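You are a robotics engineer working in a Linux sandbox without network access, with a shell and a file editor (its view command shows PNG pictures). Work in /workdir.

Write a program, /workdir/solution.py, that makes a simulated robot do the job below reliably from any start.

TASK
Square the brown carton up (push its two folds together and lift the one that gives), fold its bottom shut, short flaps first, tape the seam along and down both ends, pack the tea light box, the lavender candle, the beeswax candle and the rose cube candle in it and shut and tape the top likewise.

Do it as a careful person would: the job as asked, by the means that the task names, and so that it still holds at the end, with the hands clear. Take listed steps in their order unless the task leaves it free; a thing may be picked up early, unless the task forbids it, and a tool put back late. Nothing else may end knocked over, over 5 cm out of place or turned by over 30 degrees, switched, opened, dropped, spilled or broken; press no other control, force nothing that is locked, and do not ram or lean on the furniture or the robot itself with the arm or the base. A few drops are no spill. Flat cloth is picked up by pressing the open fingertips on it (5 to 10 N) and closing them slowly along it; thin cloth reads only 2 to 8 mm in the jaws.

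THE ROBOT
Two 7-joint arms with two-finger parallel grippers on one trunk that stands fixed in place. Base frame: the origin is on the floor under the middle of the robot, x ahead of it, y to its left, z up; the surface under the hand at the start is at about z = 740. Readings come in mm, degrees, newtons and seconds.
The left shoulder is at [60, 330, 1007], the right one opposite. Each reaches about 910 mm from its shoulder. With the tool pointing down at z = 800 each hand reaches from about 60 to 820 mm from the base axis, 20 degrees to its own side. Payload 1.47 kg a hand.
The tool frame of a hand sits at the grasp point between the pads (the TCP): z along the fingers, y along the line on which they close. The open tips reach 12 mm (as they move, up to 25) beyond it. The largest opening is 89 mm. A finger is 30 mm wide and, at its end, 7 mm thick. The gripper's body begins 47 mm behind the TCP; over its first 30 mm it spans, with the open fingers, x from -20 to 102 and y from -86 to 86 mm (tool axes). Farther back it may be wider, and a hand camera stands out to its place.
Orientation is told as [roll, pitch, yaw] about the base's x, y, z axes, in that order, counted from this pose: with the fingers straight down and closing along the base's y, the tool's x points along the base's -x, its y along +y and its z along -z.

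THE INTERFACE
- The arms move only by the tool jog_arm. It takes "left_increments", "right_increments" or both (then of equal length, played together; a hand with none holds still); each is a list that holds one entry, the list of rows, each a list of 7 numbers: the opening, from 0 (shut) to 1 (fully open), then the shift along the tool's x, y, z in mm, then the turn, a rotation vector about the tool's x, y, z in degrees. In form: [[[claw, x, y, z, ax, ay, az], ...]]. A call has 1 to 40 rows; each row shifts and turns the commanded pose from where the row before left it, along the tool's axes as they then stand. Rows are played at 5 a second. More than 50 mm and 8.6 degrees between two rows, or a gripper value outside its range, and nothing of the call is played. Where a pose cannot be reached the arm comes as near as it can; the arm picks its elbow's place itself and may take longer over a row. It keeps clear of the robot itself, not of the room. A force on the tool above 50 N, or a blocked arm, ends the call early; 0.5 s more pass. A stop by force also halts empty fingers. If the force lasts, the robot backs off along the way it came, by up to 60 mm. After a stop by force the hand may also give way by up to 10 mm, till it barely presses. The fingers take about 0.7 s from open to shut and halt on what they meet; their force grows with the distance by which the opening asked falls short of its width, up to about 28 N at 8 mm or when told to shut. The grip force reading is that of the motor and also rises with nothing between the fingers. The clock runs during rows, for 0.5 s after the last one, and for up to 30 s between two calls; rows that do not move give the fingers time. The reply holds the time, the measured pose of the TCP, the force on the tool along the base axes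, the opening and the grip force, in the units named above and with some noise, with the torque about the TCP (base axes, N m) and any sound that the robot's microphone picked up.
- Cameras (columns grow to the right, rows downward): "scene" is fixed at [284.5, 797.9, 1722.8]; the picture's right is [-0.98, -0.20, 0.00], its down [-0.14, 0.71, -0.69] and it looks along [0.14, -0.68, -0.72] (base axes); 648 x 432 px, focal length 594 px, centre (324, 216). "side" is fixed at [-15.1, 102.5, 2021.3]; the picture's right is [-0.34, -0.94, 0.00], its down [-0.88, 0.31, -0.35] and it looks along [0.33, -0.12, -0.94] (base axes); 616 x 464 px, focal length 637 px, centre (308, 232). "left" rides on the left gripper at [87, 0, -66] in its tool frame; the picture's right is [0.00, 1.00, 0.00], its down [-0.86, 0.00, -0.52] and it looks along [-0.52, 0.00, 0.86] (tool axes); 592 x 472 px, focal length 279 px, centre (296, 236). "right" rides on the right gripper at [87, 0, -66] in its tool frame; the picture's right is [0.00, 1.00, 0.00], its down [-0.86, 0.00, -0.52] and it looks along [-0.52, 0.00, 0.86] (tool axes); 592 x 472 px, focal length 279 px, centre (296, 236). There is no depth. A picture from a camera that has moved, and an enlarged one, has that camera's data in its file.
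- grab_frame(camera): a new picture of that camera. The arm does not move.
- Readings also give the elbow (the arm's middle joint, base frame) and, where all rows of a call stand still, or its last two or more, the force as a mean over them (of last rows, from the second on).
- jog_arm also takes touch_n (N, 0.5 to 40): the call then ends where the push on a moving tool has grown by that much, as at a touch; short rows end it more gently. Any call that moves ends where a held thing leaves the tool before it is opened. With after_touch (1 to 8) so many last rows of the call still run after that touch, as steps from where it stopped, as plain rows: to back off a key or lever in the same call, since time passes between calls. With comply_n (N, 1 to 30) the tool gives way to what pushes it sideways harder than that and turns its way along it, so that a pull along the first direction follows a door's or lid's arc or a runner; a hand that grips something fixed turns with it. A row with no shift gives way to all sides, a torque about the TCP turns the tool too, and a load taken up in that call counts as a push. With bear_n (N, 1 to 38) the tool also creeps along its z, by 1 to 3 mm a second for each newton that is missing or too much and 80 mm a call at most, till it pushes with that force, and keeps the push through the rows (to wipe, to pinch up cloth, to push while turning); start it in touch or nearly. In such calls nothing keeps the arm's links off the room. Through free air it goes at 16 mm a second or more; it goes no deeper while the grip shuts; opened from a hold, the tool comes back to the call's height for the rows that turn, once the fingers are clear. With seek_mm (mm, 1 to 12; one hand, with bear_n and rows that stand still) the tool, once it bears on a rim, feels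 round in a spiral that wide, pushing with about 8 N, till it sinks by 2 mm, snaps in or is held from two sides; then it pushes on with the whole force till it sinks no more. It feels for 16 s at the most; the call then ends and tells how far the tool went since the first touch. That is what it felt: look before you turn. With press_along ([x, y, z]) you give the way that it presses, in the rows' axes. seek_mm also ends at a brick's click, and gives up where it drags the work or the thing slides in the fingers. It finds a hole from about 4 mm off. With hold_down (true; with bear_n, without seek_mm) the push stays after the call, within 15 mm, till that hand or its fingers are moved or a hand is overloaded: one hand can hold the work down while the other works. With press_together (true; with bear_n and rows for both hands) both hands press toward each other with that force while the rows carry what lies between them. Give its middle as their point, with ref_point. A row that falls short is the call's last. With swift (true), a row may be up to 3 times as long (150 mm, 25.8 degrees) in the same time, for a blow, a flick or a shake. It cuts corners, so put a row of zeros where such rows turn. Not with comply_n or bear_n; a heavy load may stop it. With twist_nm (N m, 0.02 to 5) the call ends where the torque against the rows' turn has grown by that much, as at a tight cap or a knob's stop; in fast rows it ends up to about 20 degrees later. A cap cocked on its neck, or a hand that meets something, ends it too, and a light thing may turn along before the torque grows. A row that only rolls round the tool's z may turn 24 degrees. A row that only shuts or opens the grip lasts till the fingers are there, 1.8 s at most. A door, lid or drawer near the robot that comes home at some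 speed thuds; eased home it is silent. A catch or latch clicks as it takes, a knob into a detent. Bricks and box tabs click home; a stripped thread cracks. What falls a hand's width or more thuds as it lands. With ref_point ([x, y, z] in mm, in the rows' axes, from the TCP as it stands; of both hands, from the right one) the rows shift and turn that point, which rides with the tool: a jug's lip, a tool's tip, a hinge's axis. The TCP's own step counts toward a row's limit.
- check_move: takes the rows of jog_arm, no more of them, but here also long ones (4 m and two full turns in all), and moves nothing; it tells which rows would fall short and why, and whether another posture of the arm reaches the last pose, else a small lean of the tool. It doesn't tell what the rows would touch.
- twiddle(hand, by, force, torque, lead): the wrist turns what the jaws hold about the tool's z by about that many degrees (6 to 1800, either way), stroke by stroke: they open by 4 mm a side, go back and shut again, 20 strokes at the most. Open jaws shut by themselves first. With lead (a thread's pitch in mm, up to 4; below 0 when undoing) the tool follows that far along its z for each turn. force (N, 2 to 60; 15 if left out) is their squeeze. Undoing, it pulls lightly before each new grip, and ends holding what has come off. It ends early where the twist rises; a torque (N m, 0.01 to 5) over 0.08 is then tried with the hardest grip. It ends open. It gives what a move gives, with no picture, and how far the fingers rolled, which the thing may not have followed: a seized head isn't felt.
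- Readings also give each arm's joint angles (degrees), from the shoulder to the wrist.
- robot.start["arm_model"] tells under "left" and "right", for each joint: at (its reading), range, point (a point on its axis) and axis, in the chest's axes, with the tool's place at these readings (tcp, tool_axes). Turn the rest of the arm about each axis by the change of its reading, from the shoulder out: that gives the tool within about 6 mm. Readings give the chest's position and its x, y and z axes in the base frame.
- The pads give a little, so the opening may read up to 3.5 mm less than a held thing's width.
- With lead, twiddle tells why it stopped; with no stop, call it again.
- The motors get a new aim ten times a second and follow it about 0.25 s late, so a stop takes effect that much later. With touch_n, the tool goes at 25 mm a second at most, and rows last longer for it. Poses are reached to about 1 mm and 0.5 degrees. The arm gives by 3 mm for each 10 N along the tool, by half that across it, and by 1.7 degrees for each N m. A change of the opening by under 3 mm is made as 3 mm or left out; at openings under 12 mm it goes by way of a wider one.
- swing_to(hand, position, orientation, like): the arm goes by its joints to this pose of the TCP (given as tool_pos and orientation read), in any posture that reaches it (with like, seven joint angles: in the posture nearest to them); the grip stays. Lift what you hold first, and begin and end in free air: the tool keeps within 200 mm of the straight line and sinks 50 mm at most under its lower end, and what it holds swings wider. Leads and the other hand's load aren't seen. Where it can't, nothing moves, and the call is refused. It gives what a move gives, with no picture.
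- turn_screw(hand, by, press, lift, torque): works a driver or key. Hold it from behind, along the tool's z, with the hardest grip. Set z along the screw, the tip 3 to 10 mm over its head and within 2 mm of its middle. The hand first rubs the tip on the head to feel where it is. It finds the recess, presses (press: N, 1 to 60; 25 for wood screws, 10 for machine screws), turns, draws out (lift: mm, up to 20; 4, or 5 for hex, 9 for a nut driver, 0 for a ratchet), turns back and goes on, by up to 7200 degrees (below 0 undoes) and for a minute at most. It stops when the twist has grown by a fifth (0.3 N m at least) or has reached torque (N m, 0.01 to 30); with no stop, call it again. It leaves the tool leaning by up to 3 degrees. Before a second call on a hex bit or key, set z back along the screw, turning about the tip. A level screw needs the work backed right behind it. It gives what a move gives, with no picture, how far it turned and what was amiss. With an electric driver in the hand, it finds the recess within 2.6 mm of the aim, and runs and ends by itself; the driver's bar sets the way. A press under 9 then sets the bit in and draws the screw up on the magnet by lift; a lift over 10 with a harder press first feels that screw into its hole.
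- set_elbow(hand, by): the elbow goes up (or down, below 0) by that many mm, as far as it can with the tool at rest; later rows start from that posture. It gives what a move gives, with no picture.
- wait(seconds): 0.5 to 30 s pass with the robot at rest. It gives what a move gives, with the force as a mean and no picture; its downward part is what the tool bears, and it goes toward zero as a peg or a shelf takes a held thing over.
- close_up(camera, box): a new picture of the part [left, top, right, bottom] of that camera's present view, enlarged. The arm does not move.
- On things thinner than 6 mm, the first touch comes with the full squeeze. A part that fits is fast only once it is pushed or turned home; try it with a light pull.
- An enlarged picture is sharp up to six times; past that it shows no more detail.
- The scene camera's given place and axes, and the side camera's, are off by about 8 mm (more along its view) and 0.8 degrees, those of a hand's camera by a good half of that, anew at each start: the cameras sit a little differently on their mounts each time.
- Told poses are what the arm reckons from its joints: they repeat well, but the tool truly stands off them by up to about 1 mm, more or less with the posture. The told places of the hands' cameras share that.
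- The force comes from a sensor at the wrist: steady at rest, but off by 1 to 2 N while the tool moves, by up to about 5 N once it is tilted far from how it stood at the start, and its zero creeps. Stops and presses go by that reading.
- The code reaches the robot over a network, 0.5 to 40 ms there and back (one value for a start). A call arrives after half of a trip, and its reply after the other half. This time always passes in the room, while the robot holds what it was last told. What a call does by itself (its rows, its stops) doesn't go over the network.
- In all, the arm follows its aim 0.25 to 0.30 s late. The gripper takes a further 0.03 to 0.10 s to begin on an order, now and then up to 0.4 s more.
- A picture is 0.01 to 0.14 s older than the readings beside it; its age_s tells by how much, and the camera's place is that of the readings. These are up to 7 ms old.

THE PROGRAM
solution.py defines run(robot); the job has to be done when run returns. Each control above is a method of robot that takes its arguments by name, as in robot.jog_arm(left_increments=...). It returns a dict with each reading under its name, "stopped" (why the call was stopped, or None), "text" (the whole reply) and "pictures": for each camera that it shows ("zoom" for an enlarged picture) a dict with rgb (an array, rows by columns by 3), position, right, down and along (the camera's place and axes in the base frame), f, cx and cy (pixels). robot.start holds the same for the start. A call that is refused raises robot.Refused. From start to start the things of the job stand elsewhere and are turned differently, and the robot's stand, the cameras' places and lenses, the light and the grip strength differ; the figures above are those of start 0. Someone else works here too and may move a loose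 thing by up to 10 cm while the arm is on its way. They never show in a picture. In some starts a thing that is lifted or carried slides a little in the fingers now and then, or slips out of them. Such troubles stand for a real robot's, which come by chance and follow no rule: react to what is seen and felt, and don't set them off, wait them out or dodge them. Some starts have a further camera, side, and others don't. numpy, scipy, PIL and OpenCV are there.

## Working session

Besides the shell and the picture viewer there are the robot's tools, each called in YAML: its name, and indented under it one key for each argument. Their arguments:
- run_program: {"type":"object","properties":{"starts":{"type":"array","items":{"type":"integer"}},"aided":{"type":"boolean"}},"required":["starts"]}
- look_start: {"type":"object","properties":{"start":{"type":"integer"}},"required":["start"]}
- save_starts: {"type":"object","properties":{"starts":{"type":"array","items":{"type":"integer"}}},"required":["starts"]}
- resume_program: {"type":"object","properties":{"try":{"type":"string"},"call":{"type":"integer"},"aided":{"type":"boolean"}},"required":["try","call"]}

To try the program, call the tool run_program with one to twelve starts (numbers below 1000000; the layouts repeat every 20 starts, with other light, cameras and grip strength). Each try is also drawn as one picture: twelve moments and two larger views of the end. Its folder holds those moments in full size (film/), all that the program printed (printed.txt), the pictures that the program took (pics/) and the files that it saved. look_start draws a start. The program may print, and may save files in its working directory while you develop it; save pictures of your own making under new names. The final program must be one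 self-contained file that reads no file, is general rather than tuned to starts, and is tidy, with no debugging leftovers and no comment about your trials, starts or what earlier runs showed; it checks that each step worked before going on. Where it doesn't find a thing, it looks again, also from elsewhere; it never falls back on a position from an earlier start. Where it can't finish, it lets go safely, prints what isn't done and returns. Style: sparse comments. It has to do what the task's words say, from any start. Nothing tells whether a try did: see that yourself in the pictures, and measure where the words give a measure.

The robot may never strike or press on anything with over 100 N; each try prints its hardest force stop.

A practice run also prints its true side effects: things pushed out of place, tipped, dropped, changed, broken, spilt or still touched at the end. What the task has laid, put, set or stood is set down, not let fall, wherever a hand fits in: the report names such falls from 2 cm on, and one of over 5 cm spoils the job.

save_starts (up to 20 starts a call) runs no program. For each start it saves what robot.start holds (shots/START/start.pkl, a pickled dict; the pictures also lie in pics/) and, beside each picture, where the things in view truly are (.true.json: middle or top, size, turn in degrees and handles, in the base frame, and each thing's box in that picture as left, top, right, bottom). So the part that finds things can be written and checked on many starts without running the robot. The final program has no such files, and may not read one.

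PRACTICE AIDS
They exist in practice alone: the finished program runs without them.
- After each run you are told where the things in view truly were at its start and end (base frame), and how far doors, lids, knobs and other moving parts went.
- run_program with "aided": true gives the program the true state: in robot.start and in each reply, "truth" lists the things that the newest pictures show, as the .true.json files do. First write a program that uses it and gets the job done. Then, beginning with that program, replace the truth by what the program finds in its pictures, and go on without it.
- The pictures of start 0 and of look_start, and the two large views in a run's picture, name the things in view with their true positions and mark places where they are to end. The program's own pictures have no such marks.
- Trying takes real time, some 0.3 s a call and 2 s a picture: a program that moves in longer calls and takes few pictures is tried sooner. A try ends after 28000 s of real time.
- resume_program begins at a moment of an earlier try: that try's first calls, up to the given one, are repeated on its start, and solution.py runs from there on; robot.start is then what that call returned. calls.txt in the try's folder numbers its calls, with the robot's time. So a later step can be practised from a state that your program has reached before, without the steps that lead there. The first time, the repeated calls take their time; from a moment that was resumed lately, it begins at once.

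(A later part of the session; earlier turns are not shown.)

```bash
cd /workdir && sed -n 1,400p src/40_job.py
```

```text
# ---------------------------------------------------------------- the job

# Heights of the left and right fingertips at the two folds, counted from the creases, in the order that they are tried.
KEYS = ((0.4, 0.4), (-0.4, 1.0), (1.2, 0.0), (-1.1, 1.6))
# Place in the carton (along, across) and the hand's roll and tilt there.
SLOTS = {"tea": (-68, 8, 26, 12), "lavender": (5, 31, 0, 20), "beeswax": (1, -32, 0, 4), "rose": (70, -5, -26, 10)}
# Marks of the roller: along the seam, above the top, and the gun's lean.
TAIL = 45.0
TAPING = ((-145, 95, -10), (-132, -TAIL, -10), (-110, -TAIL, -10), (-110, 12, -10), (-35, 12, 0), (40, 12, 20),
          (40, 12, 52), (110, 12, 52), (110, -TAIL, 52), (110, -TAIL, 35), (122, 20, 45))
WAY_BACK = ((100, 28, 45), (41, 28, 45), (40, 28, 20), (-35, 50, 0), TAPING[0])


class Job(Bench):
    def __init__(self, robot):
        super().__init__(robot)
        self.gun_grip, self.keys, self.pressure = GUN_GRIP, list(KEYS), 1.0
        self.ends, self.packed, self.mishaps = 1, [], 0

    def steps(self):
        def shut(end):
            return [(f"fold the {end}'s short flaps", self.fold_short), (f"fold the {end}'s long flaps", self.fold_long),
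                    (f"tape the {end}", self.tape)]

        return [("square the carton up", self.square), ("turn its bottom up", lambda: self.turn_over(-90)),
                *shut("bottom"), ("turn it upright", lambda: self.turn_over(-270)), ("open its top wide", self.spread_long),
                *[(f"pack the {name}", functools.partial(self.pack, name)) for name in SLOTS],
                *shut("top"), ("put the tape gun back", self.finish)]

    def attempt(self, step):
        """Do a step, taking stock anew after each mishap; returns whether it is done."""
        for self.mishaps in range(6):
            try:
                if self.mishaps or self.table is None:
                    self.take_stock()
                self.make_room()
                step()
                return True
            except (Trouble, self.body.robot.Refused) as trouble:
                print("Trouble:", trouble)
        return False

    def give_up(self):
        """Put back whatever is still held and take the hands away, as far as the arms allow."""
        for action in (self.put_back, functools.partial(self.retire, *HANDS)):
            try:
                action()
            except (Trouble, self.body.robot.Refused) as trouble:
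                print("Trouble:", trouble)

    def clear_away(self):
        if self.loose["gun"].rest in ON_EDGE:
            self.lay_gun_flat()
        if self.gun_askew():
            self.restore_gun()
        for thing in self.intruders():
            if thing.name == "gun":
                self.shift_gun(self.free_spot(thing, ["right"]))
            else:
                self.shift_good(self.free_spot(thing, ["left"], ["right"]))

    def make_room(self):
        """Move loose things out of the way, and a squared carton to where it is worked on."""
        self.clear_away()
        if self.box.shear >= SQUARE and self.box.apart(self.station) > 25:
            self.handle(self.box.but().adopt(self.station))
            self.clear_away()

    # ------------------------------------------------------------ squaring

    def feel_table(self, hand):
        """Lower the fingertips onto the table; returns how much higher it reads than expected."""
        body = self.body
        start = body.aim[hand][0]
        if not body.play(body.path(hand).by(-Z * 14, speed=5), touch_n=2.0):
            raise Trouble("the table is not felt")
        p, R = body.pose(hand)
        rise = p[2] - against(Z * TABLE, Z, R, body.opening(hand))[0][2]
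        if rise > 3:
            raise Trouble("a fingertip has come down on something")
        self.push(body.path(hand).to(start, speed=30).rest(1))
        body.tare(hand)
        return rise

    def slide_flat(self, goal):
        """Slide the flat carton along under the fingertips of both hands."""
        box = self.box
        inset = np.clip(reach("right", box.at(115, 0)) - 590, 0, 50)

        def press(f, height):
            def stage(hand):
                out = -level(box.yaw + f * (goal.yaw - box.yaw)) * SIDE[hand]
                point = box.p + f * (goal.p - box.p) + out * (80 + inset * SIDE[hand]) + Z * height
                return against(point, Z, leaning(out, out, 8), 60.0)
            return stage

        self.gather(press(0, 25), press(1, 10))
        height = 13
        while sum(self.body.force(hand)[2] for hand in HANDS) < 14 and height > 4:
            height -= 1.5
            self.both(press(0, height), speed=15)
        note(f"slide {height} {self.body.force('left')} {self.body.force('right')}")
        self.both(*[press(f, height) for f in (0.25, 0.5, 0.75, 1)], speed=25)
        self.both(press(1, 30), speed=25)
        self.bed = box.adopt(goal).but()

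    def square(self):
        """Stop the left fold with one hand, and with the other lead the right one up and over, so that it stays."""
        body, box = self.body, self.box
        if box.shear >= SQUARE:
            return
        if box.apart(self.bed) > 15:
            self.slide_flat(self.bed)

        def fold(angle):
            before, after = np.interp([box.shear, angle], [30, 80], [0, 65])
            return box.at(after - before - LONG - SHORT * cos(box.shear), 0)

        def mark(hand, angle):
            u = box.u
            if hand == "right":
                R = leaning(u, u, 6)
                point = fold(angle) + u * 2 * LONG + Z * CARD + 2 * SHORT * (u * cos(angle) + Z * sin(angle))
                return point - R @ vec(-15, 0, tip(60)), R, 60.0
            tilt = np.clip(angle - 48, 5, 50)
            R = leaning(box.v, -u, tilt)
            point = fold(angle) - u * CARD * sin(angle) + Z * max(CARD, 1 + 14 * sin(tilt))
            return point - 7 * (u * cos(tilt) + Z * sin(tilt)) - R[:, 2] * tip(0), R, 0.0

        def beside(gap, *rises):
            def stage(hand):
                p, R, opening = mark(hand, box.shear)
                return p - box.u * SIDE[hand] * gap + Z * rises[HANDS.index(hand)], R, opening
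            return stage

        def lag(hand, angle):
            return (body.pose(hand)[0] - mark(hand, angle)[0]) @ box.u

        def swing(start, end, force, hands=HANDS):
            """Lead the lifted fold round its hinge with a thrust along the rising wall; returns the slack between the hands."""
            along = box.u * cos(start) + Z * sin(start)
            extra = np.clip((force - body.force("right") @ along) * np.interp(start, [20, 80], [0.55, 0.35]), -12, 12)
            paths = [body.path(hand) for hand in hands]
            for path in paths:
                before = path.p - mark(path.hand, start)[0]
                if path.hand == "right":
                    after = turn(box.v, start - end) @ before - along * extra
                else:
                    after = before * max(cos(end), 0.2) / max(cos(start), 0.2) + box.u * extra * cos(start)
                for f in np.linspace(0.2, 1, 5):
                    p, R, _ = mark(path.hand, start + f * (end - start))
                    path.row(p + f * after + (1 - f) * before, R)
            self.push(*[path.rest(2) for path in paths])
            note(f"sq {end} F={body.force('right') @ (box.u * cos(end) + Z * sin(end)):.1f} du={lag('right', end) - lag('left', end):.1f} dz={(body.pose('right')[0] - mark('right', end)[0])[2]:.1f} {(body.pose('left')[0] - mark('left', end)[0])[2]:.1f} {state()}", end in (22, 60, 97, 133))
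            return lag("right", end) - lag("left", end)

        def prise():
            self.both(beside(7, 5, 2), speed=25, touch_n=10)
            body.tare(*HANDS)
            rises = [self.feel_table(hand) + key for hand, key in zip(HANDS, self.keys[0])]
            self.both(beside(7, *rises), beside(-5, *rises), speed=15)
            note(f"folds {np.array(rises)} {lag('left', 2):.1f} {lag('right', 2):.1f}")
            if abs(lag("right", 2) - lag("left", 2)) > 6:
                self.both(beside(10, *rises))
                raise Trouble("the folds are not felt")
            box.place(box.at(lag("left", 2), 0), box.yaw)
            tight = swing(2, 2, 24)
            swing(2, 8, 24)
            swing(8, 14, 22)
            if swing(14, 22, 18) < tight + 3:
                swing(22, 30, 11)
                return
            swing(22, 22, 30)
            if swing(22, 30, 30) > tight + 5:
                swing(30, 16, 14)
                swing(16, 2, 8)
                self.both(beside(10, *rises), speed=20)
                self.keys.append(self.keys.pop(0))
                raise Trouble("the fold does not give")
            swing(30, 30, 12)

        self.gather(beside(7, 70, 70), *[functools.partial(mark, angle=a) for a in (box.shear, 60, 97)],
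                    lookout=beside(7, 150, 150))
        self.doubts = [{"shear": shear} for shear in (2, 20, 40, 60, 90)]
        if box.shear < 10:
            prise()
        else:
            self.both(beside(7, 0, 20))
            self.both(beside(-3, 0, 8), beside(-3, 0, -2), speed=15)
        for start, end in itertools.pairwise(np.linspace(30 if box.shear < 10 else box.shear, 90, 7)):
            swing(start, end, 10 if start < 70 else 12)
        swing(90, 97, 12)
        swing(97, 97, 12)
        away = body.path("left").by(-box.u * 12, speed=10)
        self.push(away.by(Z * 165 - box.u * 60, R=leaning(box.v, -box.u, 35)))
        for step in ((97, 104, 9), (104, 111, 7), (111, 118, 5), (118, 125, 4), (125, 133, 4)):
            swing(*step, ["right"])
        body.wait(10)
        path = body.path("right")
        ahead = path.p - mark("right", 133)[0]
        for back in range(1, 44):
            path.row(mark("right", 133 - back)[0] + ahead + Z * back / 10)
        self.push(path.by(Z * 50))
        box.place(fold(90) + box.u * (LONG - 15), box.yaw).shear = 90
        measure_shear(box, self.inspect(60))
        note(f"squared {box.shear} {error(box)} {state()}")
        self.doubts = []
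        if box.shear < SQUARE:
            raise Trouble("the carton does not stay square")

    # ------------------------------------------------------------ handling the box with both hands

    def handle(self, goal):
        """Take the box between its end walls, turn it about its length as far as the goal is, and set it down there."""
        body, box = self.body, self.box
        sweep = goal.pitch - box.pitch
        pitches, top = ({"left": 25, "right": 56}, 150) if sweep else ({"left": -15, "right": -10}, box.waist() + 70)
        count = int(max(abs(sweep) / 5, abs(goal.yaw - box.yaw) / 4, 2))

        def hold(f, height, gap):
            def stage(hand):
                u = level(box.yaw + f * (goal.yaw - box.yaw))
                out, pitch = -u * SIDE[hand], turn(u, pitches[hand] + f * sweep)
                point = box.p + f * (goal.p - box.p) + Z * height + out * (LONG + CARD + gap) - pitch @ Z * 15 * sin(22)
                return against(point, out, pitch @ leaning(out, out, 22), 53.0 - 7 * SIDE[hand])
            return stage

        def carry(gap):
            return [hold(f, top, gap) for f in np.linspace(0, 1, count + 1)] + [hold(1, goal.waist() + 12, gap)]

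        def squeeze():
            return (body.force("right") - body.force("left")) @ unit(body.aim["right"][0] - body.aim["left"][0]) / 2

        def set_down(f, height, gap):
            self.both(hold(f, height, gap), speed=20)
            self.both(hold(f, height, 3), speed=10)
            self.both(hold(f, height, 12), hold(f, height + 40, 30))

        start, gap = box.waist(), -1.5
        self.gather(hold(0, start + 20, 30), hold(0, start, 0), *carry(0), hold(1, goal.waist(), -3),
                    hold(1, goal.waist() + 40, 30))
        self.both(hold(0, start, 18), speed=100)
        self.doubts = [{"pitch": goal.pitch}]
        wanted = 5 + 0.7 * len(self.packed)
        try:
            self.both(hold(0, start, gap), speed=25)
            while squeeze() < wanted:
                gap -= min(2.5, 0.45 * (wanted + 2 - squeeze()))
                if gap < -11:
                    raise Trouble("the carton is not felt between the hands")
                self.both(hold(0, start, gap), speed=25)
            note(f"squeeze {gap:.1f} {squeeze():.1f} {state()}")
            self.both(*carry(gap), speed=80)
        except Trouble:
            p, R = body.aim["right"]
            stages = carry(gap)[:-1]
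            misses = [np.linalg.norm(stage("right")[0] - p) + 300 * np.abs(stage("right")[1] - R).max() for stage in stages]
            self.both(*stages[max(np.argmin(misses) - 1, 0)::-1], hold(0, start + 12, gap))
            set_down(0, start, gap)
            raise
        note(f"carried {squeeze():.1f} {state()}")
        set_down(1, goal.waist(), gap)
        self.box, self.doubts = goal, [{"pitch": box.pitch}]
        self.inspect()
        self.doubts = []

    def turn_over(self, pitch):
        while self.box.pitch > pitch:
            self.handle(self.box.but(pitch=self.box.pitch - 90).adopt(self.station))

    # ------------------------------------------------------------ flaps

    def check_flaps(self, which, expected, low, high):
        """Look at these upper flaps after bending them; returns their angles."""
        box = self.box
        setattr(box, box.upper_end(), tuple(expected if k in which else a for k, a in enumerate(box.upper_flaps())))
        angles = measure_flaps(box, self.inspect(), which, low, high)
        note(f"flaps {angles} {state(True)}")
        return angles

    def fold_short(self):
        box = self.box

        def press(angle, gap=0.0):
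            def stage(hand):
                out = -box.u * SIDE[hand]
                normal = out * cos(angle) + Z * sin(angle)
                lever = np.interp(angle, [0, 30, 68, 100], [50, 42, 38, 44])
                point = box.p + out * LONG + Z * (box.rim() - 4) + lever * (Z * cos(angle) - out * sin(angle))
                return against(point + normal * (CARD + gap), normal, leaning(out, out, 22), 0.0)
            return stage

        self.gather(press(0, 28), press(135))
        self.both(*[press(a) for a in (0, 5, 10, 15)], speed=25)
        self.both(*[press(a) for a in range(20, 156, 5)])
        note(f"short {state(True)}")
        self.body.wait(12 + 3 * self.mishaps)
        self.both(*[press(a) for a in range(150, 60, -6)], press(60, 30))
        box.shear = 90
        if min(self.check_flaps((1, 3), 90, 0, 112)) < 83 - self.mishaps:
            raise Trouble("a short flap does not stay down")

    def at_long_flaps(self, across, above, facing, splay=0.4):
        """Stage with a fingertip's corner on either side of the box, placed from the flap's hinge."""
        box = self.box

        def stage(hand):
            out, aside = box.v * SIDE[hand], -box.u * SIDE[hand]
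            R = leaning(aside, unit(aside + splay * out), 43)
            corner = vec(15, 7 * facing * np.sign(out @ R[:, 1]), tip(0))
            return box.p + out * (SHORT + across) + Z * (box.rim() + above) - R @ corner, R, 0.0
        return stage

    def spread_long(self):
        def press(angle, gap=0.0):
            lever = np.interp(angle, [0, 60], [52, 46])
            return self.at_long_flaps(lever * sin(angle) - gap * cos(angle), lever * cos(angle) + gap * sin(angle) + 2, 1)

        self.gather(self.at_long_flaps(-22, 87, 1), press(0, 22), press(128))
        self.both(press(0, 22))
        self.both(*[press(a) for a in (0, 5, 10, 15)], speed=25)
        self.both(*[press(a) for a in range(20, 129, 6)])
        note(f"spread {state(True)}")
        self.body.wait(8)
        self.both(*[press(a) for a in range(120, 30, -10)], press(35, 30))
        if max(self.check_flaps((0, 2), -74, -100, 0)) > -55:
            raise Trouble("a long flap does not stay open")

    def fold_long(self):
        def press(angle, gap=0.0):
            if angle < 0:
                return self.at_long_flaps(CARD + gap - FLAP * sin(angle), FLAP * cos(angle) - 18, -1, 0.4 + 0.3 * sin(angle))
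            lever, off = np.interp(angle, [0, 70], [47, 43]), CARD + gap
            return self.at_long_flaps(off * cos(angle) - lever * sin(angle), lever * cos(angle) + off * sin(angle), -1)

        start = -90 if min(self.box.upper_flaps()) < -15 else 0
        self.gather(press(start, 25 + start / 7), press(0), press(90))
        self.both(*[press(a) for a in range(start, 16, 5)], speed=25)
        self.both(*[press(a) for a in range(20, 91, 5)])
        note(f"long {state(True)}")
        self.body.wait(8)
        self.both(*[press(a) for a in range(80, 10, -10)], press(20, 30))
        if min(self.check_flaps((0, 2), 42, -30, 80)) < 23:
            raise Trouble("a long flap does not stay bent")

    def beside_seam(self, height):
        box = self.box
        R = tool_axes(box.u * 0.58 - box.v * 0.5 - Z * 0.64, box.u)
        corner = vec(*(np.sign(-R[2, :2]) * (15, 7)), tip(0))
        return box.at(-70, 58, box.rim() + height) - R @ corner, R, 0.0

    def hold_shut(self):
        """With a finger of the left hand on each long flap, shut them and hold the box down."""
        body, box = self.body, self.box
        R = leaning(box.u, -box.u, 30)

        def press(angle, gap=0.0):
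            opening = min(SPAN, 2 * (SHORT - 48 * sin(angle) + CARD * cos(angle)))
            return against(box.at(-50, 0, box.rim() + 48 * cos(angle) + CARD * sin(angle) + gap), Z, R, opening)

        self.push(self.travel("left", *press(30, 70)).rest(2))
        self.follow(box, [self.eyes.view("left")], 12)
        self.push(body.path("left").to(*press(30, 30)).rest(1))
        body.tare("left")
        path = body.path("left")
        for angle in range(30, 91, 4):
            path.to(*press(angle), speed=50)
        self.push(path.by(-Z * 3).rest(2))
        self.bear("left", -Z, 22, 0.35)
        note(f"held {body.pose('left')[0] - press(90)[0]} {state(True)}")
        if abs(body.pose("left")[0][2] - press(90)[0][2]) > 9:
            raise Trouble("the long flaps do not lie flat")

    def hold_aside(self):
        """Make way for the roller and hold the box down beside the seam."""
        body = self.body
        self.push(body.path("left").by(Z * 15, speed=20).by(Z * 15).to(*self.beside_seam(27)).by(-Z * 15).rest(2))
        body.tare("left")
        self.push(body.path("left").by(-Z * 13, speed=20).rest(2))
        self.bear("left", -Z, 22, 0.45)

    # ------------------------------------------------------------ the tape gun

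    def gun_hold(self, place):
        at, R = self.gun_grip
        return place.p + place.axes @ at, place.axes @ R

    def check_gun(self):
        self.gun_grip = gun_grip(self.eyes.view("right"), *self.body.pose("right"), self.gun_grip)
        note(f"   true grip {gun_true(self)}")

    def take_gun(self, onward, *tilts):
        gun = self.loose["gun"]
        p, leans = gun.at(*GUN_GRIP[0]), [leaning(X, -X, tilt) for tilt in tilts]
        self.park(*HANDS)
        self.body.unwind("left")
        errands = (self.tour("right", *[(q, gun.axes @ R) for q in (p + Z * 100, p, p + Z * 70, onward)]) for R in leans)
        self.gun_grip = GUN_GRIP[0], leans[self.body.limber(errands, tilts)]
```

```bash
cd /workdir && sed -n 400,750p src/40_job.py; cat src/80_dev.py
```

```text
        self.gun_grip = GUN_GRIP[0], leans[self.body.limber(errands, tilts)]
        self.grasp("right", gun, self.gun_hold, 21, 21)

    def put_gun(self, place):
        body = self.body
        p, R = self.gun_hold(place)
        self.push(body.path("right").to(p + Z * 70, R, speed=120).rest(2))
        self.check_gun()
        p, R = self.gun_hold(place)
        self.push(body.path("right").to(p + Z * 22, R, speed=60).rest(1))
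        self.touch_down("right", 3, p, beyond=7)
        self.release("right", 50)
        self.loose["gun"].adopt(place)
        self.taken = None
        note(f"gun down {error(place)}")

    def shift_gun(self, place):
        self.take_gun(place.at(*GUN_GRIP[0]), 12, 6, 0)
        self.put_gun(place)

    def gun_askew(self):
        gun = self.loose["gun"]
        return gun.rest != UPRIGHT or abs(gun.twist(self.gun_place)) > 30 or gun.apart(self.gun_place) > 250

    def lay_gun_flat(self):
        """Take a gun that has fallen on its edge by its roll, and lean it over onto its plate."""
        body, gun, place = self.body, self.loose["gun"], self.free_spot(self.gun_place, ["right"])
        lean = place.axes @ turn(X, 0.6 * gun.rest[0])
        edge, width = (-42, 49) if gun.rest[0] > 0 else (82, 53)
        hub = place.at(0, edge) + lean @ (HUB - Y * edge)

        def hold(way, tilt, thing):
            R = leaning(thing.u * way, thing.u, tilt)
            return thing.at(*thing.solids()[1].middle) - R[:, 2] * 47, R

        def leant(way, tilt):
            R = lean @ (gun.axes @ gun.attitude()).T @ hold(way, tilt, gun)[1]
            return hub - R[:, 2] * 47, R

        def errand(way, tilt):
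            p, R = hold(way, tilt, gun)
            return self.tour("right", (p + Z * 90, R), (p, R), (p + Z * 90, R), leant(way, tilt))

        def floor(p, R):
            return max(self.floor(p, R), TABLE + 190)

        grips = [(1, 0), (-1, 0), (1, -15), (1, -28)] if gun.rest[1] < 0 else [(1, 30), (1, 15)]
        self.park(*HANDS)
        body.unwind("left")
        grip = grips[body.limber(itertools.starmap(errand, grips), [0] * len(grips))]
        self.grasp("right", gun, functools.partial(hold, *grip), width, 20)
        p, R = leant(*grip)
        self.push(body.path("right").over(p + Z * 50, R, floor=floor, speed=100).rest(2))
        self.touch_down("right", 3, p, beyond=15)
        self.release("right", SPAN)
        self.take_stock()
        if gun.rest in ON_EDGE:
            raise Trouble("the tape gun still stands on its edge")

    def restore_gun(self):
        """Hang a fallen gun from the fingertips, in which it swivels, stand it on its nose and lay it down as it was."""
        body, gun, place = self.body, self.loose["gun"], self.free_spot(self.gun_place, ["right"])
        tilts, shallow, ahead = (0, -10, -20, 20), 13, place.u * cos(gun.rest[0])

        def hold(tilt, thing):
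            return thing.at(-12, 0, 29 + shallow), leaning(thing.u, -thing.u, tilt)

        def floor(p, R):
            return self.floor(p, R, [(*-R[2] * 215, 45)])

        def hoist(path):
            top = gun.at(170, 0, 290)
            top -= level(heading(top - SHOULDER["right"])) * (reach("right", top) - np.clip(reach("right", top), 330, 520))
            path.to(top, hold(0, gun)[1], speed=70)
            return path.over(place.at(NOSE, 0, 310), leaning(ahead, -place.u, 35), floor=floor, speed=100)

        def lay(path):
            top = path.by(-place.u * 20, speed=25).p
            radius = top[2] - TABLE - shallow
            for angle in range(5, 81, 5):
                path.to(top - radius * (place.u * sin(angle) + Z * (1 - cos(angle))),
                        leaning(ahead, -place.u, np.interp(angle, [20, 80], [35, 0])), speed=50)
            return path

        self.park(*HANDS)
        body.unwind("left")
        holds = [hold(tilt, gun) for tilt in tilts]
        errands = (lay(hoist(self.travel("right", p + Z * 90, R).to(p).by(Z * 70)).by(-Z * 40)) for p, R in holds)
        tilt = tilts[body.limber((path.over(*HOME["right"], floor=self.floor) for path in errands), [0] * len(tilts))]
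        self.grasp("right", gun, functools.partial(hold, tilt), 21, 21)
        self.push(hoist(body.path("right")).rest(5))
        if not -25 < self.touch_down("right", 2, place.at(NOSE, 0, 272), beyond=30) < 25:
            raise Trouble("the tape gun does not stand on its nose")
        self.push(lay(body.path("right")).rest(1))
        self.touch_down("right", 3, vec(*body.aim["right"][0][:2], holds[0][0][2]), beyond=7)
        self.release("right", 50)
        self.take_stock()
        if self.gun_askew():
            raise Trouble("the tape gun does not lie as it did")

    def gun_pose(self, along, rise, lean):
        """Pose of the right hand that puts the roller at a mark."""
        box = self.box
        nose = box.u * sin(lean) - Z * cos(lean)
        axes = np.column_stack([nose, np.cross(-box.v, nose), -box.v])
        at, R = self.gun_grip
        return box.at(-along, 0, box.rim() + CARD / 2 + rise) + axes @ (at - ROLLER), axes @ R, 0.0

    def roller_mark(self):
        box, (p, R), (at, held) = self.box, self.body.pose("right"), self.gun_grip
        axes = R @ held.T
        u, _, z = box.local(p + axes @ (ROLLER - at))
        return vec(-u, z - box.rim() - CARD / 2, heading((-axes[2, 0], axes[:, 0] @ box.u)))

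    def gun_room(self, postures):
        """How near the carried gun comes to the carton, the table and the robot in these postures."""
        p, R, joints, _ = self.body.chain["right"].forward(postures)
        balls = p[:, None] + (GUN_BALLS[:, :3] - GUN_GRIP[0]) @ GUN_GRIP[1] @ R.transpose(0, 2, 1)
        arm = np.concatenate([np.linspace(joints[:, i], joints[:, k], 6, axis=1) for i, k in ((1, 3), (3, 5))], 1)
        gaps = [np.linalg.norm(balls[:, :, None] - arm[:, None], axis=3).min(2) - 65,
                np.maximum(balls[..., 0] - 170, balls[..., 2] - 1100),
                np.maximum(self.box.gap(balls), balls[..., 2] - TABLE - self.box.height()),
                balls[..., 2] - TABLE - self.table.height(balls, GUN_BALLS[:, 3])]
        return np.min(gaps - GUN_BALLS[:, 3])

    def taping_posture(self):
        """The posture to tape from that has the most play and is safe to get to."""
        chain, now = self.body.chain["right"], self.body.joints("right")
        path = Path("right", *self.gun_pose(*TAPING[0]))
        starts = chain.postures(path.p, path.R)
        for mark in TAPING:
            path.to(*self.gun_pose(*mark))
        margins = np.minimum(chain.rehearse(starts.copy(), path.rows), [self.gun_room(np.linspace(now, q, 20)) for q in starts])
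        if not len(starts) or margins.max() < 0:
            raise Trouble("the tape gun cannot be brought to the carton")
        best = np.argmax(np.where(margins < 0, -np.inf, margins - np.abs(starts - now).max(1) / 20))
        note(f"glide {now} {starts[best]} {margins[best]:.0f}")
        return starts[best]

    def roll(self, *marks, speed=35.0):
        path = self.body.path("right")
        for mark in marks:
            path.to(*self.gun_pose(*mark), speed=speed)
        self.push(path.rest(2))

    def lay(self, toward, force, *marks):
        """Roll through marks on one face of the box, pressing with that force; returns the last one as commanded."""
        direction, force = -self.box.u * toward[0] + Z * toward[1], force * self.pressure
        offset = np.zeros(3)
        for mark in marks:
            give = 1.25 if toward[0] else np.interp(mark[2], [0, 52], [0.38, 0.6])
            for _ in range(8):
                self.roll(mark + offset, speed=30)
                missing = force + self.body.force("right") @ direction
                if toward[0]:
                    offset[1] = np.clip(offset[1] + mark[1] - self.roller_mark()[1], -6, 6)
                if abs(missing) < 0.15 * force:
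                    break
                offset[:2] += vec(*toward) * np.clip(missing * give, -5, 5)
            else:
                raise Trouble("the roller does not meet the carton")
        note(f"  lay {marks[-1] + offset} {self.roller_mark()} F {self.body.force('right') @ direction:.1f}")
        return marks[-1] + offset

    def run_seam(self):
        """Roll the tape up one end, along the top and down the other end, and cut it there."""
        body = self.body
        self.roll((-132, -TAIL, -10), speed=90)
        self.check_gun()
        body.tare("right")
        wall = self.lay((1, 0), 5.5, (-108, -TAIL, -10), (-108, -28, -10), (-108, -10, -10))[0]
        self.roll((wall - 2, 0, -10), (wall - 2, 12, -10), (wall, 17, -10), (wall + 10, 17, -10), speed=20)
        rise = self.lay((0, -1), 8, (wall + 14, 10, -10), (-35, 10, 0))[1]
        self.hold_aside()
        rise = self.lay((0, -1), 8, (-35, rise, 0), (0, rise, 10), (40, rise, 20))[1]
        self.roll(*[(40, rise + 8, lean) for lean in range(20, 53, 4)], speed=70)
        self.check_gun()
        body.tare("right")
        rise = self.lay((0, -1), 7, (40, 9, 52), (65, 9, 52), (90, 9, 52))[1]
        sag = self.roller_mark()[1] - 12
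        self.roll((103, rise, 52), (107, rise - 4, 52), (107, sag - 12, 52), speed=20)
        wall, depth, _ = self.lay((-1, 0), 5.5, *[(103, sag - depth, 52) for depth in (16, 30, TAIL)])
        body.heard.clear()
        for lean in range(43, 33, -3):
            if "snap" not in body.heard:
                self.roll((wall, depth, lean))
        note(f"  cut {self.roller_mark()} {body.heard}")

    def lift_off(self):
        """Take the gun and the left hand off the box, from wherever they are."""
        along, rise, lean = self.roller_mark()
        if abs(along) > LONG and rise < 15:
            along, lean = np.sign(along) * max(abs(along), 122), 45 if along > 0 else lean
            self.roll((along, rise, lean))
        way = [(along, max(rise, 15 if along > LONG else 28), lean)] + [mark for mark in WAY_BACK[:-1] if mark[0] < along]
        self.roll(*way[:2], speed=70)
        self.drive(self.body.path("left").by(Z * 12, speed=15).by(Z * 15 + self.box.v * 10))
        self.roll(*way[2:], TAPING[0], speed=140)
        self.park("left")

    def taped(self):
        return min(self.box.upper_flaps()) == 90 and bare_seam(self.box, self.inspect()) <= 18

    def tape(self):
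        body, box, gun = self.body, self.box, self.loose["gun"]
        if self.taped():
            return
        aloft = vec(np.clip(gun.at(48, 0)[0], 540, 620), min(gun.at(48, 0)[1], -420), TABLE + 370)
        self.take_gun(aloft, GUN_TILT)
        self.push(body.path("right").to(aloft, speed=120).rest(2))
        posture = body.joints("right")
        try:
            body.glide("right", self.taping_posture())
            try:
                self.check_gun()
                self.hold_shut()
                self.run_seam()
                setattr(box, box.upper_end(), (90, 90, 90, 90))
            finally:
                self.lift_off()
        finally:
            body.glide("right", posture)
            if self.held:
                self.put_gun(gun.but())
        if not self.taped():
            self.pressure += 0.25
            raise Trouble("the tape does not cover the seam and its ends")
        note(f"taped {state(True)}")

    # ------------------------------------------------------------ the goods

    def convey(self, good, tilts, way_down, nudge, play):
        """Take a good and set it down along way_down(grip), where grip gives the hand's pose on a good; returns the hand."""
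        body, width = self.body, GOODS[good.name][1]

        def holding(place, spin, tilt):
            R = leaning(level(place.yaw + spin), -level(place.yaw + spin), tilt)
            return place.at(0, 0, 25) - R[:, 2] * (tip(width) - 8), R

        def errand(hand, grip):
            (p, R), (points, turned) = grip(good), way_down(grip)
            path = self.travel(hand, p + Z * 90, R).to(p).over(points[0], turned, floor=self.laden)
            return path.to(points[-1]).over(*HOME[hand], floor=self.floor)

        def room(grip):
            points, R = way_down(grip)
            poses = [grip(good)] + [(points[-1], R)] * bool(self.box.gap(points[-1]))
            return min(6, *[self.room(*pose, width + 18, good) for pose in poses])

        def lower(points, leeway):
            self.push(body.path(hand).to(points[0], speed=120).rest(1))
            height = self.touch_down(hand, 2.5, *points[1:], beyond=6)
            if height > 8:
                self.push(body.path(hand).by(Z * 2 + nudge, speed=15))
                height = self.touch_down(hand, 6, *[point + nudge for point in points[1:]], beyond=6)
            note(f"down {good.name} {height:.1f} {body.opening(hand)}")
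            if height > leeway:
                raise Trouble(f"the {good.name} does not go down into its place")
            self.release(hand, width + 9)

        def deliver(points, R, leeway):
            self.push(body.path(hand).over(points[0], R, floor=self.laden, speed=160).rest(2))
            if not self.box.gap(points[-1]) and displaced(self.box, self.eyes.view(hand)):
                raise Trouble("the carton is not where it was")
            try:
                lower(points[1:], leeway)
            except Slipped as trouble:
                print("Trouble:", trouble)
            self.push(body.path(hand).by(Z * (points[0] - body.aim[hand][0]), speed=120).rest(2))

        grips = [functools.partial(holding, spin=spin, tilt=tilt) for spin in range(0, 360, good.period or 30) for tilt in tilts]
        grips.sort(key=lambda grip: -grip(good)[1][0, 0])
        merits = {grip: 3 * room(grip) - 18 * (grip.keywords["tilt"] < 0) for grip in grips}
        options = sorted(itertools.product(HANDS, grips), key=lambda option: -merits[option[1]])
        self.park(*HANDS)
        hand, grip = options[body.limber(itertools.starmap(errand, options), [merits[grip] for _, grip in options], play)]
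        across = -min(p[1] * SIDE[hand] for p in (good.p, way_down(grip)[0][-1]))
        if across > 30:
            self.push(body.path(OTHER[hand]).by(-Y * SIDE[hand] * (across - 20)))
        self.grasp(hand, good, grip, width, 4)
        p, R = grip(good)
        try:
            deliver(*way_down(grip), 18 if self.mishaps < 3 else 38)
        except Trouble:
            if self.held:
                deliver([p + Z * 90, p + Z * 35, p], R, np.inf)
            raise
        return hand

    def shift_good(self, place):
        def way_down(grip):
            p, R = grip(place)
            return [p + Z * 90, p + Z * 35, p], R

        good = self.loose[place.name]
        hand = self.convey(good, (0, 30, -20), way_down, 0, 0)
        good.adopt(self.follow(place, [self.eyes.view(hand)], 25))

    def pack(self, name):
        box, good = self.box, self.loose[name]
        along, across, roll, tilt = SLOTS[name]
        if not self.packed:
            self.ends = 1 if reach("right", self.loose["tea"].p) < reach("right", self.loose["rose"].p) else -1
        if not roll:
            along += np.clip(self.packed[0] * self.ends - SLOTS["tea"][0], -2, 4)
        along, roll = along * self.ends, roll * self.ends
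        slot = good.but(p=box.at(along, across), yaw=box.yaw + 90)
        inward, rolled = box.u * np.sign(roll), turn(box.v, roll)
        edge = slot.p + inward * GOODS[name][1] / 2

        def way_down(grip):
            p, R = grip(slot, spin=0)
            put = edge + rolled @ (p - edge) + Z * CARD * (2 if roll else 1)
            return [put + inward * 5 + Z * rise for rise in (190, 120, 12)] + [put], rolled @ R

        if not box.contains(good):
            try:
                hand = self.convey(good, [tilt], way_down, 4 * self.ends * box.u, 5 + self.mishaps)
            except OutOfReach:
                self.shift_good(self.free_spot(good, HANDS))
                raise
            found, score = sighting(slot, [self.eyes.view(hand)])
            slot = found if score > LIKE else self.follow(slot, self.inspect(), 60)
            note(f"packed {name} {box.local(slot.p)} {error(slot)}")
        self.packed.append(box.local(slot.p)[0])
        del self.loose[name]

    def finish(self):
        gun, home = self.loose["gun"], self.gun_place
        places = [home.but(p=home.p + f * (gun.p - home.p)) for f in np.linspace(0, 1, 21)]
        place = next((place for place in places if self.box.gap(place.outline()).min() > 6
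                      and self.room(*self.gun_hold(place), 50, gun) > 4), gun)
        if place.apart(gun) > 15:
            self.shift_gun(place)
        self.park(*HANDS)


def run(robot):
    job = Job(robot)
    steps = job.steps()
    for k, (_, step) in enumerate(steps):
        if not job.attempt(step):
            job.give_up()
            print("Not done:", "; ".join(name for name, _ in steps[k:]))
            return
    print("The carton is packed and taped.")


# ---------------------------------------------------------------- DEV
import pickle,builtins,time,zlib,base64,traceback
from PIL import Image
np.set_printoptions(precision=1, suppress=True, linewidth=260)
class D: T={}; fresh=set(); calls=0; t=0.0; job=None; n=0; said={}; t0=time.time()
def print(*a,**k):
    with open('log.txt','a') as f: builtins.print(*a,file=f,**k)
def note(text,show=True):
    if show: print(f'{D.t:4.0f}',text)
NAMES={'tea':'tea light box','lavender':'lavender candle','beeswax':'beeswax candle','rose':'rose cube candle','gun':'red tape gun','carton':'brown carton'}
class Spy:
    def __init__(s,robot):
        s.r=robot; s.Refused=robot.Refused; s.start=dict(robot.start); s.start.setdefault('arm_model',MODEL); s.see(s.start)
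    def see(s,rep):
        D.t=rep.get('time',D.t)
        if 'truth' not in rep: return
        new={t['name']:t for t in rep['truth']}
        for k,n in NAMES.items():
            if n in new and n in D.T and D.job:
                d=np.linalg.norm(vec(*new[n]['centre'])-D.T[n]['centre']); j=D.job
                if d>14 and not (j.held and j.taken.name==k) and not (k=='carton' and any(f.name in('handle','square') for f in traceback.extract_stack()) and not any(f.name=='gather' for f in traceback.extract_stack())):
                    r=rep if 'time' in rep else j.body.last
                    note(f"!!JUMP {k} {d:.0f} {D.T[n]['centre']}->{new[n]['centre']} yaw {D.T[n]['yaw']}->{new[n]['yaw']} fresh={n in D.fresh} call {D.calls} dist {[(int(np.linalg.norm(vec(*q[h+'_tool_pos'])-D.T[n]['centre']))) for q in (j.body.last,r) for h in HANDS]} {[f.name for f in traceback.extract_stack()][-9:-4]}")
        D.T.update(new); D.fresh=set(new)
    def __getattr__(s,name):
        def call(**k):
            D.calls+=1; rep=getattr(s.r,name)(**k); s.see(rep); st=rep.get('stopped')
            for l in rep['text'].splitlines():
                if 'out of reach' in l: note('REACH '+l[:170])
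            if 'time' in rep:
                with open('jogs.pkl','ab') as f: pickle.dump((D.calls,name,k,{a:b for a,b in rep.items() if a not in('pictures','text')},[f.name for f in traceback.extract_stack() if hasattr(Job,f.name)]),f)
            if st and 'as was asked' not in st: note(f'STOP {name} {st[:120]}','left the tool' not in st or D.job.held)
            h=set(re.findall(r'\w+',rep.get('heard') or ''))-{'rip','snap'}
            if h: note(f'HEARD {h}')
            return rep
        return call
def true_thing(x):
    t=D.T.get(NAMES[x.name])
    if not t: return None
    y=x.but(p=t['centre'],yaw=t['yaw'])
    if x.name=='gun': y.place(y.at(-93.3,-16.8),y.yaw)
    if x.name=='carton':
        y.place(y.p,x.yaw+x.twist(y)); y.place(y.p-y.axes@x.solids()[0].middle,y.yaw)
    return y
def error(x):
    y=true_thing(x)
    if y is None: return f'at {x.p[:2].round()} {x.yaw:.0f}'
    return f"err {(x.p-y.p)[:2]} {y.twist(x):.1f}"+('' if NAMES[x.name] in D.fresh else ' stale')+(f" tilt {D.T[NAMES[x.name]]['tilt']}" if x.name!='carton' and D.T[NAMES[x.name]]['tilt']>2 else '')
def state(flaps=False):
    s=''
    if 'brown carton' in D.T:
        c=D.T['brown carton']; s+=f"C{[int(v) for v in c['centre']]} y{c['yaw']:.0f} t{c['tilt']} "
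    for n,v in sorted(D.T.items()):
        if n.startswith('brown carton ') and 'now' in v and n in D.fresh:
            w=n.split()[2:]
            if (w[1]==D.job.box.upper_end() and flaps) or (w[1]=='wall' and (not flaps or abs(v['now']-90)>2)): s+=w[0][0].upper()+w[1][0]+f"={v['now']:.0f} "
    return s
def gun_true(j):
    if 'red tape gun' not in D.fresh: return ''
    g=D.T['red tape gun']; p,R=j.body.pose('right'); at,A=j.gun_grip; G=R@A.T
    return f"resid {G.T@(vec(*g['centre'])-p)+at-(93.3,16.8,29)} {[G.T@(vec(*h)-p)+at-(0,0,29) for h in g.get('handles',[])]}"
_view=Eyes.view
def _saved(self,hand):
    rep=self.body.robot.grab_frame(camera=hand); v=_view(self,hand,rep); D.n+=1; b=self.body; j=D.job
    pic=dict(rep['pictures'][hand]); where=[f.name for f in traceback.extract_stack() if hasattr(Job,f.name) and f.name!='attempt']
    name=f"v{D.n:03d}_{where[0]}_{where[-1]}_{hand}" if where else f'v{D.n:03d}_{hand}'
    Image.fromarray(pic.pop('rgb')).save(name+'.png')
    with open('views.pkl','ab') as f: pickle.dump(dict(name=name,hand=hand,pic=pic,poses=[(*b.pose(h),b.opening(h)) for h in HANDS],mount=self.mount[hand],wood=self.wood[hand],T=dict(D.T),fresh=D.fresh,box=dict(vars(j.box)),t=D.t),f)
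    return v
Eyes.view=_saved
def freeze(j,k):
    st=dict(k=k,box=vars(j.box),loose={n:vars(t) for n,t in j.loose.items()},station=vars(j.station),gun_place=vars(j.gun_place),
            maps={n:m.astype(np.int16) for n,m in j.table.maps.items()},mount=j.eyes.mount,wood=j.eyes.wood,calls=D.calls,ends=j.ends,packed=j.packed,bed=vars(j.bed))
    pickle.dump(st,open(f'state{k}.pkl','wb'))
def thaw(j,st):
    vars(j.box).update(st['box']); j.station=j.box.but(**st['station']); j.gun_place=j.loose['gun'].but(**st['gun_place'])
    j.loose={n:j.loose[n].but(**v) for n,v in st['loose'].items()}; j.table=Table.__new__(Table); j.table.maps=st['maps']
    j.eyes.mount,j.eyes.wood=st['mount'],st['wood']; D.calls=st['calls']; j.ends=st.get('ends',1); j.packed=st.get('packed',[-70*j.ends,64*j.ends,0,0][:5-len(j.loose)]); j.bed=j.box.but(**st['bed']); j.taken=j.loose['gun'] if st.get('slipped') else None; return st['k']
def run(robot):
    j=D.job=Job(Spy(robot)); first=thaw(j,pickle.loads(zlib.decompress(base64.b64decode(STATE)))) if STATE else 0
    try:
        if not STATE:
            j.take_stock(); freeze(j,0); note(f'station {j.station.p[:2]} box {j.box.p[:2]} {j.box.yaw:.0f}')
        if j.taken: j.take_stock()
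        for k,(name,step) in list(enumerate(j.steps()))[first:LAST+1]:
            fresh=j.looked is j.body.last; j.body.wait()
            if fresh: j.looked=j.body.last
            freeze(j,k); note(f'#### {k} {name} (call {D.calls}, real {time.time()-D.t0:.0f})')
            if not j.attempt(step):
                j.give_up(); note(f'GAVE UP {name}'); builtins.print('GAVE UP',name); break
        else: j.park(*HANDS)
    except Exception as e:
        note(f'CRASH {e!r} {[(f.name,f.lineno) for f in traceback.extract_tb(e.__traceback__)]}'); builtins.print('CRASH')
    j.body.wait(); note(f'END {state(True)} real {time.time()-D.t0:.0f} cpu {time.process_time():.0f}')
```

```bash
cd /workdir && ls runs/074_start4003 | head; cat runs/074_start4003/printed.txt; wc -l runs/074_start4003/calls.txt; cut -c1-170 runs/074_start4003/calls.txt | sed -n 1,140p; ls runs/074_start4003/pics | grep png | tr '\n' ' '
```

```text
calls.txt
film
film.png
pics
printed.txt
solution.py
Trouble: the fingers do not get round the tea
Trouble: fell short
Trouble: fell short
Trouble: fell short
Trouble: the fingers do not get round the tea
Trouble: the fingers do not get round the tea
Trouble: the fingers do not get round the tea
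Trouble: the fingers do not get round the tea
Trouble: the fingers do not get round the tea
Trouble: the fingers do not get round the tea
Not done: turn its bottom up; fold the bottom's short flaps; fold the bottom's long flaps; tape the bottom; turn it upright; open its top wide; pack the tea; pack the lavender; pack the beeswax; pack the rose; fold the top's short flaps; fold the top's long flaps; tape the top; put the tape gun back
423 runs/074_start4003/calls.txt
1 1.5 s jog_arm
2 5.5 s swing_to
3 6.5 s wait
4 10.1 s swing_to
5 11.1 s wait
6 14.1 s jog_arm
7 14.1 s grab_frame
8 14.2 s grab_frame
9 18.2 s jog_arm
10 18.2 s grab_frame
11 18.3 s grab_frame
12 20.9 s jog_arm
13 20.9 s grab_frame
14 21.0 s grab_frame
15 23.8 s jog_arm
16 23.9 s grab_frame
17 23.9 s grab_frame
18 47.9 s jog_arm
19 49.0 s swing_to
20 50.1 s wait
21 52.3 s swing_to
22 53.3 s wait
23 55.7 s jog_arm
24 55.7 s grab_frame
25 57.2 s jog_arm
26 58.2 s wait
27 60.8 s jog_arm
28 62.8 s jog_arm
29 65.3 s jog_arm
30 66.7 s jog_arm
31 66.7 s grab_frame
32 68.4 s jog_arm
33 69.4 s wait
34 72.1 s jog_arm
35 73.1 s wait
36 73.9 s jog_arm
37 77.1 s jog_arm
38 79.8 s jog_arm
39 81.6 s swing_to
40 82.6 s wait
41 87.2 s jog_arm
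42 87.2 s grab_frame
43 88.7 s jog_arm
44 89.7 s wait
45 92.0 s jog_arm
46 93.0 s wait
47 94.0 s jog_arm
48 95.0 s wait
49 96.4 s jog_arm
50 100.8 s jog_arm
51 101.7 s swing_to
52 102.8 s wait
53 105.0 s swing_to
54 106.1 s wait
55 109.0 s jog_arm
56 109.1 s grab_frame
57 109.2 s grab_frame
58 113.2 s jog_arm
59 113.2 s grab_frame
60 113.3 s grab_frame
61 115.9 s jog_arm
62 115.9 s grab_frame
63 116.0 s grab_frame
64 118.8 s jog_arm
65 118.8 s grab_frame
66 118.9 s grab_frame
67 137.2 s jog_arm
68 138.5 s swing_to
69 139.5 s wait
70 142.2 s swing_to
71 143.3 s wait
72 148.2 s jog_arm
73 148.3 s grab_frame
74 148.3 s grab_frame
75 150.9 s jog_arm
76 154.0 s jog_arm
77 155.1 s wait
78 157.0 s jog_arm
79 158.1 s wait
80 159.1 s wait
81 163.9 s jog_arm
82 167.6 s jog_arm
83 170.2 s swing_to
84 171.2 s wait
85 174.2 s jog_arm
86 174.2 s grab_frame
87 174.3 s grab_frame
88 178.3 s jog_arm
89 178.3 s grab_frame
90 178.4 s grab_frame
91 181.1 s jog_arm
92 181.1 s grab_frame
93 181.1 s grab_frame
94 184.0 s jog_arm
95 184.0 s grab_frame
96 184.1 s grab_frame
97 201.9 s jog_arm
98 203.2 s swing_to
99 204.2 s wait
100 207.0 s swing_to
101 208.0 s wait
102 213.0 s jog_arm
103 213.0 s grab_frame
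104 213.1 s grab_frame
105 215.6 s jog_arm
106 218.8 s jog_arm
107 219.8 s wait
108 221.8 s jog_arm
109 222.8 s wait
110 223.8 s wait
111 228.6 s jog_arm
112 232.4 s jog_arm
113 235.0 s swing_to
114 236.0 s wait
115 238.9 s jog_arm
116 239.0 s grab_frame
117 239.1 s grab_frame
118 243.1 s jog_arm
119 243.1 s grab_frame
120 243.2 s grab_frame
121 245.8 s jog_arm
122 245.8 s grab_frame
123 245.9 s grab_frame
124 248.7 s jog_arm
125 248.8 s grab_frame
126 248.8 s grab_frame
127 266.8 s jog_arm
128 268.2 s swing_to
129 269.2 s wait
130 271.9 s swing_to
131 272.9 s wait
132 277.9 s jog_arm
133 277.9 s grab_frame
134 278.0 s grab_frame
135 280.5 s jog_arm
136 283.7 s jog_arm
137 284.7 s wait
138 286.7 s jog_arm
139 287.7 s wait
140 288.7 s wait
000_left.png 000_right.png 000_scene.png 000_side.png 009_left.png 010_right.png 013_left.png 014_right.png 016_left.png 017_right.png 020_left.png 021_right.png 030_right.png 039_right.png 053_left.png 070_left.png 071_right.png 074_left.png 075_right.png 077_left.png 078_right.png 080_left.png 081_right.png 090_left.png 091_right.png 105_left.png 106_right.png 109_left.png 110_right.png 112_left.png 113_right.png 115_left.png 116_right.png 125_left.png 126_right.png 139_left.png 140_right.png 143_left.png 144_right.png 146_left.png 147_right.png 149_left.png 150_right.png 158_left.png 159_right.png 173_left.png 174_right.png 176_left.png 177_right.png 179_left.png 180_right.png 182_left.png 183_right.png 191_left.png 192_right.png 212_left.png 213_right.png 257_left.png 258_right.png 263_left.png 278_left.png 280_left.png 281_right.png 294_left.png 295_right.png 302_right.png 316_left.png 317_right.png 320_left.png 321_right.png 323_left.png 324_right.png 326_left.png 327_right.png 333_right.png 348_left.png 349_right.png 351_left.png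 352_right.png 354_left.png 355_right.png 357_left.png 358_right.png 365_right.png 379_left.png 380_right.png 382_left.png 383_right.png 386_left.png 387_right.png 389_left.png 390_right.png 396_right.png 411_left.png 412_right.png 414_left.png 415_right.png 417_left.png 418_right.png 420_left.png 421_right.png 428_right.png 440_left.png 441_right.png 443_left.png 444_right.png 446_left.png 447_right.png 449_left.png 450_right.png 457_right.png 
```

```bash
cd /workdir && cat mkstate.py vis.py mont.py ed.py build.py; cat dry.sh
```

```text
"""mkstate.py RUN k "box changes" "loose names" out : state for resuming a final run with the dev build (begins with take_stock)"""
from vis import *
run,k,changes,loose,out=sys.argv[1:6]
V=raw(run,1,30)[:8]; j=Job.__new__(Job); j.eyes=Eyes(None); j.eyes.calibrate(V)
j.box=Carton(STATION,HEADING); j.loose={'gun':Gun(STATION,0)}|{n:Thing(n,STATION,0) for n in GOODS}; j.table=j.taken=None; j.doubts=[]
T=(j.box,*j.loose.values()); print([j.pick_out(t,V) for t in T]); j.table=Table(V,T); st=j.choose_station()
L={n:vars(j.loose[n]) for n in loose.split()}; box=st.but(shear=90,**eval(changes))
s=dict(k=int(k),box=vars(box),loose=L,station=vars(st),gun_place=vars(j.loose['gun'].but()),maps=j.table.maps and {n:m.astype(np.int16) for n,m in j.table.maps.items()},mount=j.eyes.mount,wood=j.eyes.wood,calls=0,bed=vars(box),slipped=True)
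s.update(eval(sys.argv[6]) if len(sys.argv)>6 else {}); pickle.dump(s,open(out,'wb')); print(st.p)
import glob,pickle,sys,time,os
os.environ.setdefault('OMP_NUM_THREADS','1')
from PIL import Image
_s=''.join(open(f).read() for f in sorted(glob.glob('/workdir/src/[1-4]*.py'))); open('/tmp/vis_src.py','w').write(_s); exec(compile(_s,'/tmp/vis_src.py','exec'))
np.set_printoptions(precision=1,suppress=True,linewidth=200)
def note(t,f=1): pass
def error(x): return ""
NAMES={'tea':'tea light box','lavender':'lavender candle','beeswax':'beeswax candle','rose':'rose cube candle','gun':'red tape gun','carton':'brown carton'}
def true(T,n,box=None):
    t=T[NAMES[n]]; x=Gun(t['centre'],t['yaw']) if n=='gun' else Thing(n,t['centre'],t['yaw'])
    if n=='gun': x.place(x.at(-93.3,-16.8),x.yaw)
    if n=='carton':
        box=box or Carton(x.p,x.yaw); x=box.but().adopt(x); x.place(x.p-x.axes@x.solids()[0].middle,x.yaw)
    return x
def load(run,pat=''):
    V=[]
    with open(glob.glob(f'/workdir/runs/{run}/views.pkl')[0],'rb') as f:
        while True:
            try: d=pickle.load(f)
            except EOFError: break
            if not re.search(pat,d['name']): continue
            rgb=np.array(Image.open(f"/workdir/runs/{run}/{d['name']}.png"))
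            v=View(d['hand'],dict(d['pic'],rgb=rgb),[np.concatenate(p) for p in zip(*[hand_balls(*q) for q in d['poses']])]); v.correct(d['mount'],d['wood'])
            v.rgb,v.d,v.T,v.name=rgb,d,d['T'],d['name']; v.box=Carton((0,0),0).but(**d['box']); V.append(v)
    return V
def draw(view,things,size=None,scale=3):
    im=cv2.resize(view.rgb,None,fx=scale,fy=scale,interpolation=cv2.INTER_CUBIC); A=[]
    for t in things:
        for _,P,_,_ in edge_clues(t,[view],1):
            uv=(view.project(t.p+P@t.axes.T)+.5)*scale; A.append(uv)
            for q in uv: cv2.circle(im,(int(q[0]),int(q[1])),max(1,scale//3),(0,255,255),-1)
    if size:
        A=np.vstack(A); c=(A.max(0)+A.min(0))/2; r=int(np.ptp(A,axis=0).max()*1.25)
        im=cv2.resize(cv2.getRectSubPix(im,(r,r),(float(c[0]),float(c[1]))),(size,size),interpolation=cv2.INTER_AREA)
    return im
def sheet(ims,cols,scale=1):
    ims=[cv2.resize(i,ims[0].shape[1::-1]) for i in ims]; ims=ims+[ims[0]*0]*(-len(ims)%cols)
    im=np.vstack([np.hstack(ims[i:i+cols]) for i in range(0,len(ims),cols)])
    Image.fromarray(cv2.resize(im,None,fx=scale,fy=scale,interpolation=cv2.INTER_AREA)).save('/workdir/v/m.png')
import json
def raw(run,a,b,mount=None,wood=None):
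    """views from the pictures of a final run"""
    V=[]; C=np.array([(0,1,0),(-.857,0,-.515),(-.515,0,.857)]).T
    for f in sorted(glob.glob(f'/workdir/runs/{run}/pics/*.png')):
        n,h=os.path.basename(f)[:-4].split('_')
        if not a<=int(n)<=b or h not in HANDS: continue
        j=json.load(open(f[:-4]+'.json')); rgb=np.array(Image.open(f).convert('RGB'))
        A=np.column_stack([j[k] for k in('right','down','along')]); R=A@C.T; p=vec(*j['position'])-R@vec(87,0,-66)
        v=View(h,dict(j,rgb=rgb),hand_balls(p,R,89)); v.rgb,v.name,v.pose=rgb,n,(p,R)
        if mount: v.correct(mount[h],wood[h])
        V.append(v)
    return V
import sys
import os
if os.path.exists("/workdir/v/m.png"): os.remove("/workdir/v/m.png")
from PIL import Image, ImageDraw
def mont(files,out,cols=3,scale=1.0):
    ims=[Image.open(f).convert('RGB') for f in files]
    w=max(i.size[0] for i in ims);h=max(i.size[1] for i in ims)
    rows=(len(ims)+cols-1)//cols
    M=Image.new('RGB',(w*min(cols,len(ims)),h*rows))
    for i,(im,f) in enumerate(zip(ims,files)):
        M.paste(im,((i%cols)*w,(i//cols)*h))
    if scale!=1: M=M.resize((int(M.size[0]*scale),int(M.size[1]*scale)),Image.LANCZOS)
    d=ImageDraw.Draw(M)
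    for i,f in enumerate(files):
        x,y=(i%cols)*w*scale,(i//cols)*h*scale
        t=f.split('/')[-1][:-4]
        d.rectangle([x,y,x+6*len(t)+4,y+12],fill=(0,0,0)); d.text((x+2,y),t,fill=(255,255,0))
    M.save(out)
if __name__=='__main__':
    mont(sys.argv[3:],'v/m.png',int(sys.argv[1]),float(sys.argv[2]))
def sub(f,*pairs):
    import glob
    f=glob.glob(f'/workdir/src/{f}*.py')[0] if f[0].isdigit() else f; s=open(f).read()
    for a,b in zip(pairs[::2],pairs[1::2]):
        if isinstance(a,tuple):
            i=s.index(a[0]); k=s.index(a[1],i) if a[1] else len(s); s=s[:i]+b+s[k:]
        else:
            assert s.count(a)==1,(s.count(a),a)
            s=s.replace(a,b)
    open(f,'w').write(s)
"""build.py final | dev LAST [statefile]"""
import sys,glob,pickle,zlib,base64,re
s=''.join(open(f).read() for f in sorted(glob.glob('src/[1-7]*.py')))
if sys.argv[1]=='final':
    s=re.sub(r'(?m)^ *note\(.*\n','',s).replace('def view(self, hand, reply=None)','def view(self, hand)').replace('(reply or body.robot.grab_frame(camera=hand))','body.robot.grab_frame(camera=hand)')
else:
    m=pickle.load(open('shots/0/start.pkl','rb'))['arm_model']
    st=base64.b64encode(zlib.compress(open(sys.argv[3],'rb').read())) if len(sys.argv)>3 else None
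    s+=open('src/80_dev.py').read()+f'\nMODEL={m!r}\nLAST={int(sys.argv[2])}\nSTATE={st!r}\n'
open('solution.py','w').write(s)
compile(s,'solution.py','exec')
export OMP_NUM_THREADS=1; cd /workdir; (python3 fake.py $1 > /tmp/a 2>&1 & python3 fake.py $2 > /tmp/b 2>&1; wait; cat /tmp/a /tmp/b | sed 's/  */ /g;s/\[ /[/g;s/\.\([] ]\)/\1/g;s/ the / /g' | cut -c1-130 | tr '\n' ';' | sed 's/==/\n==/g')
```

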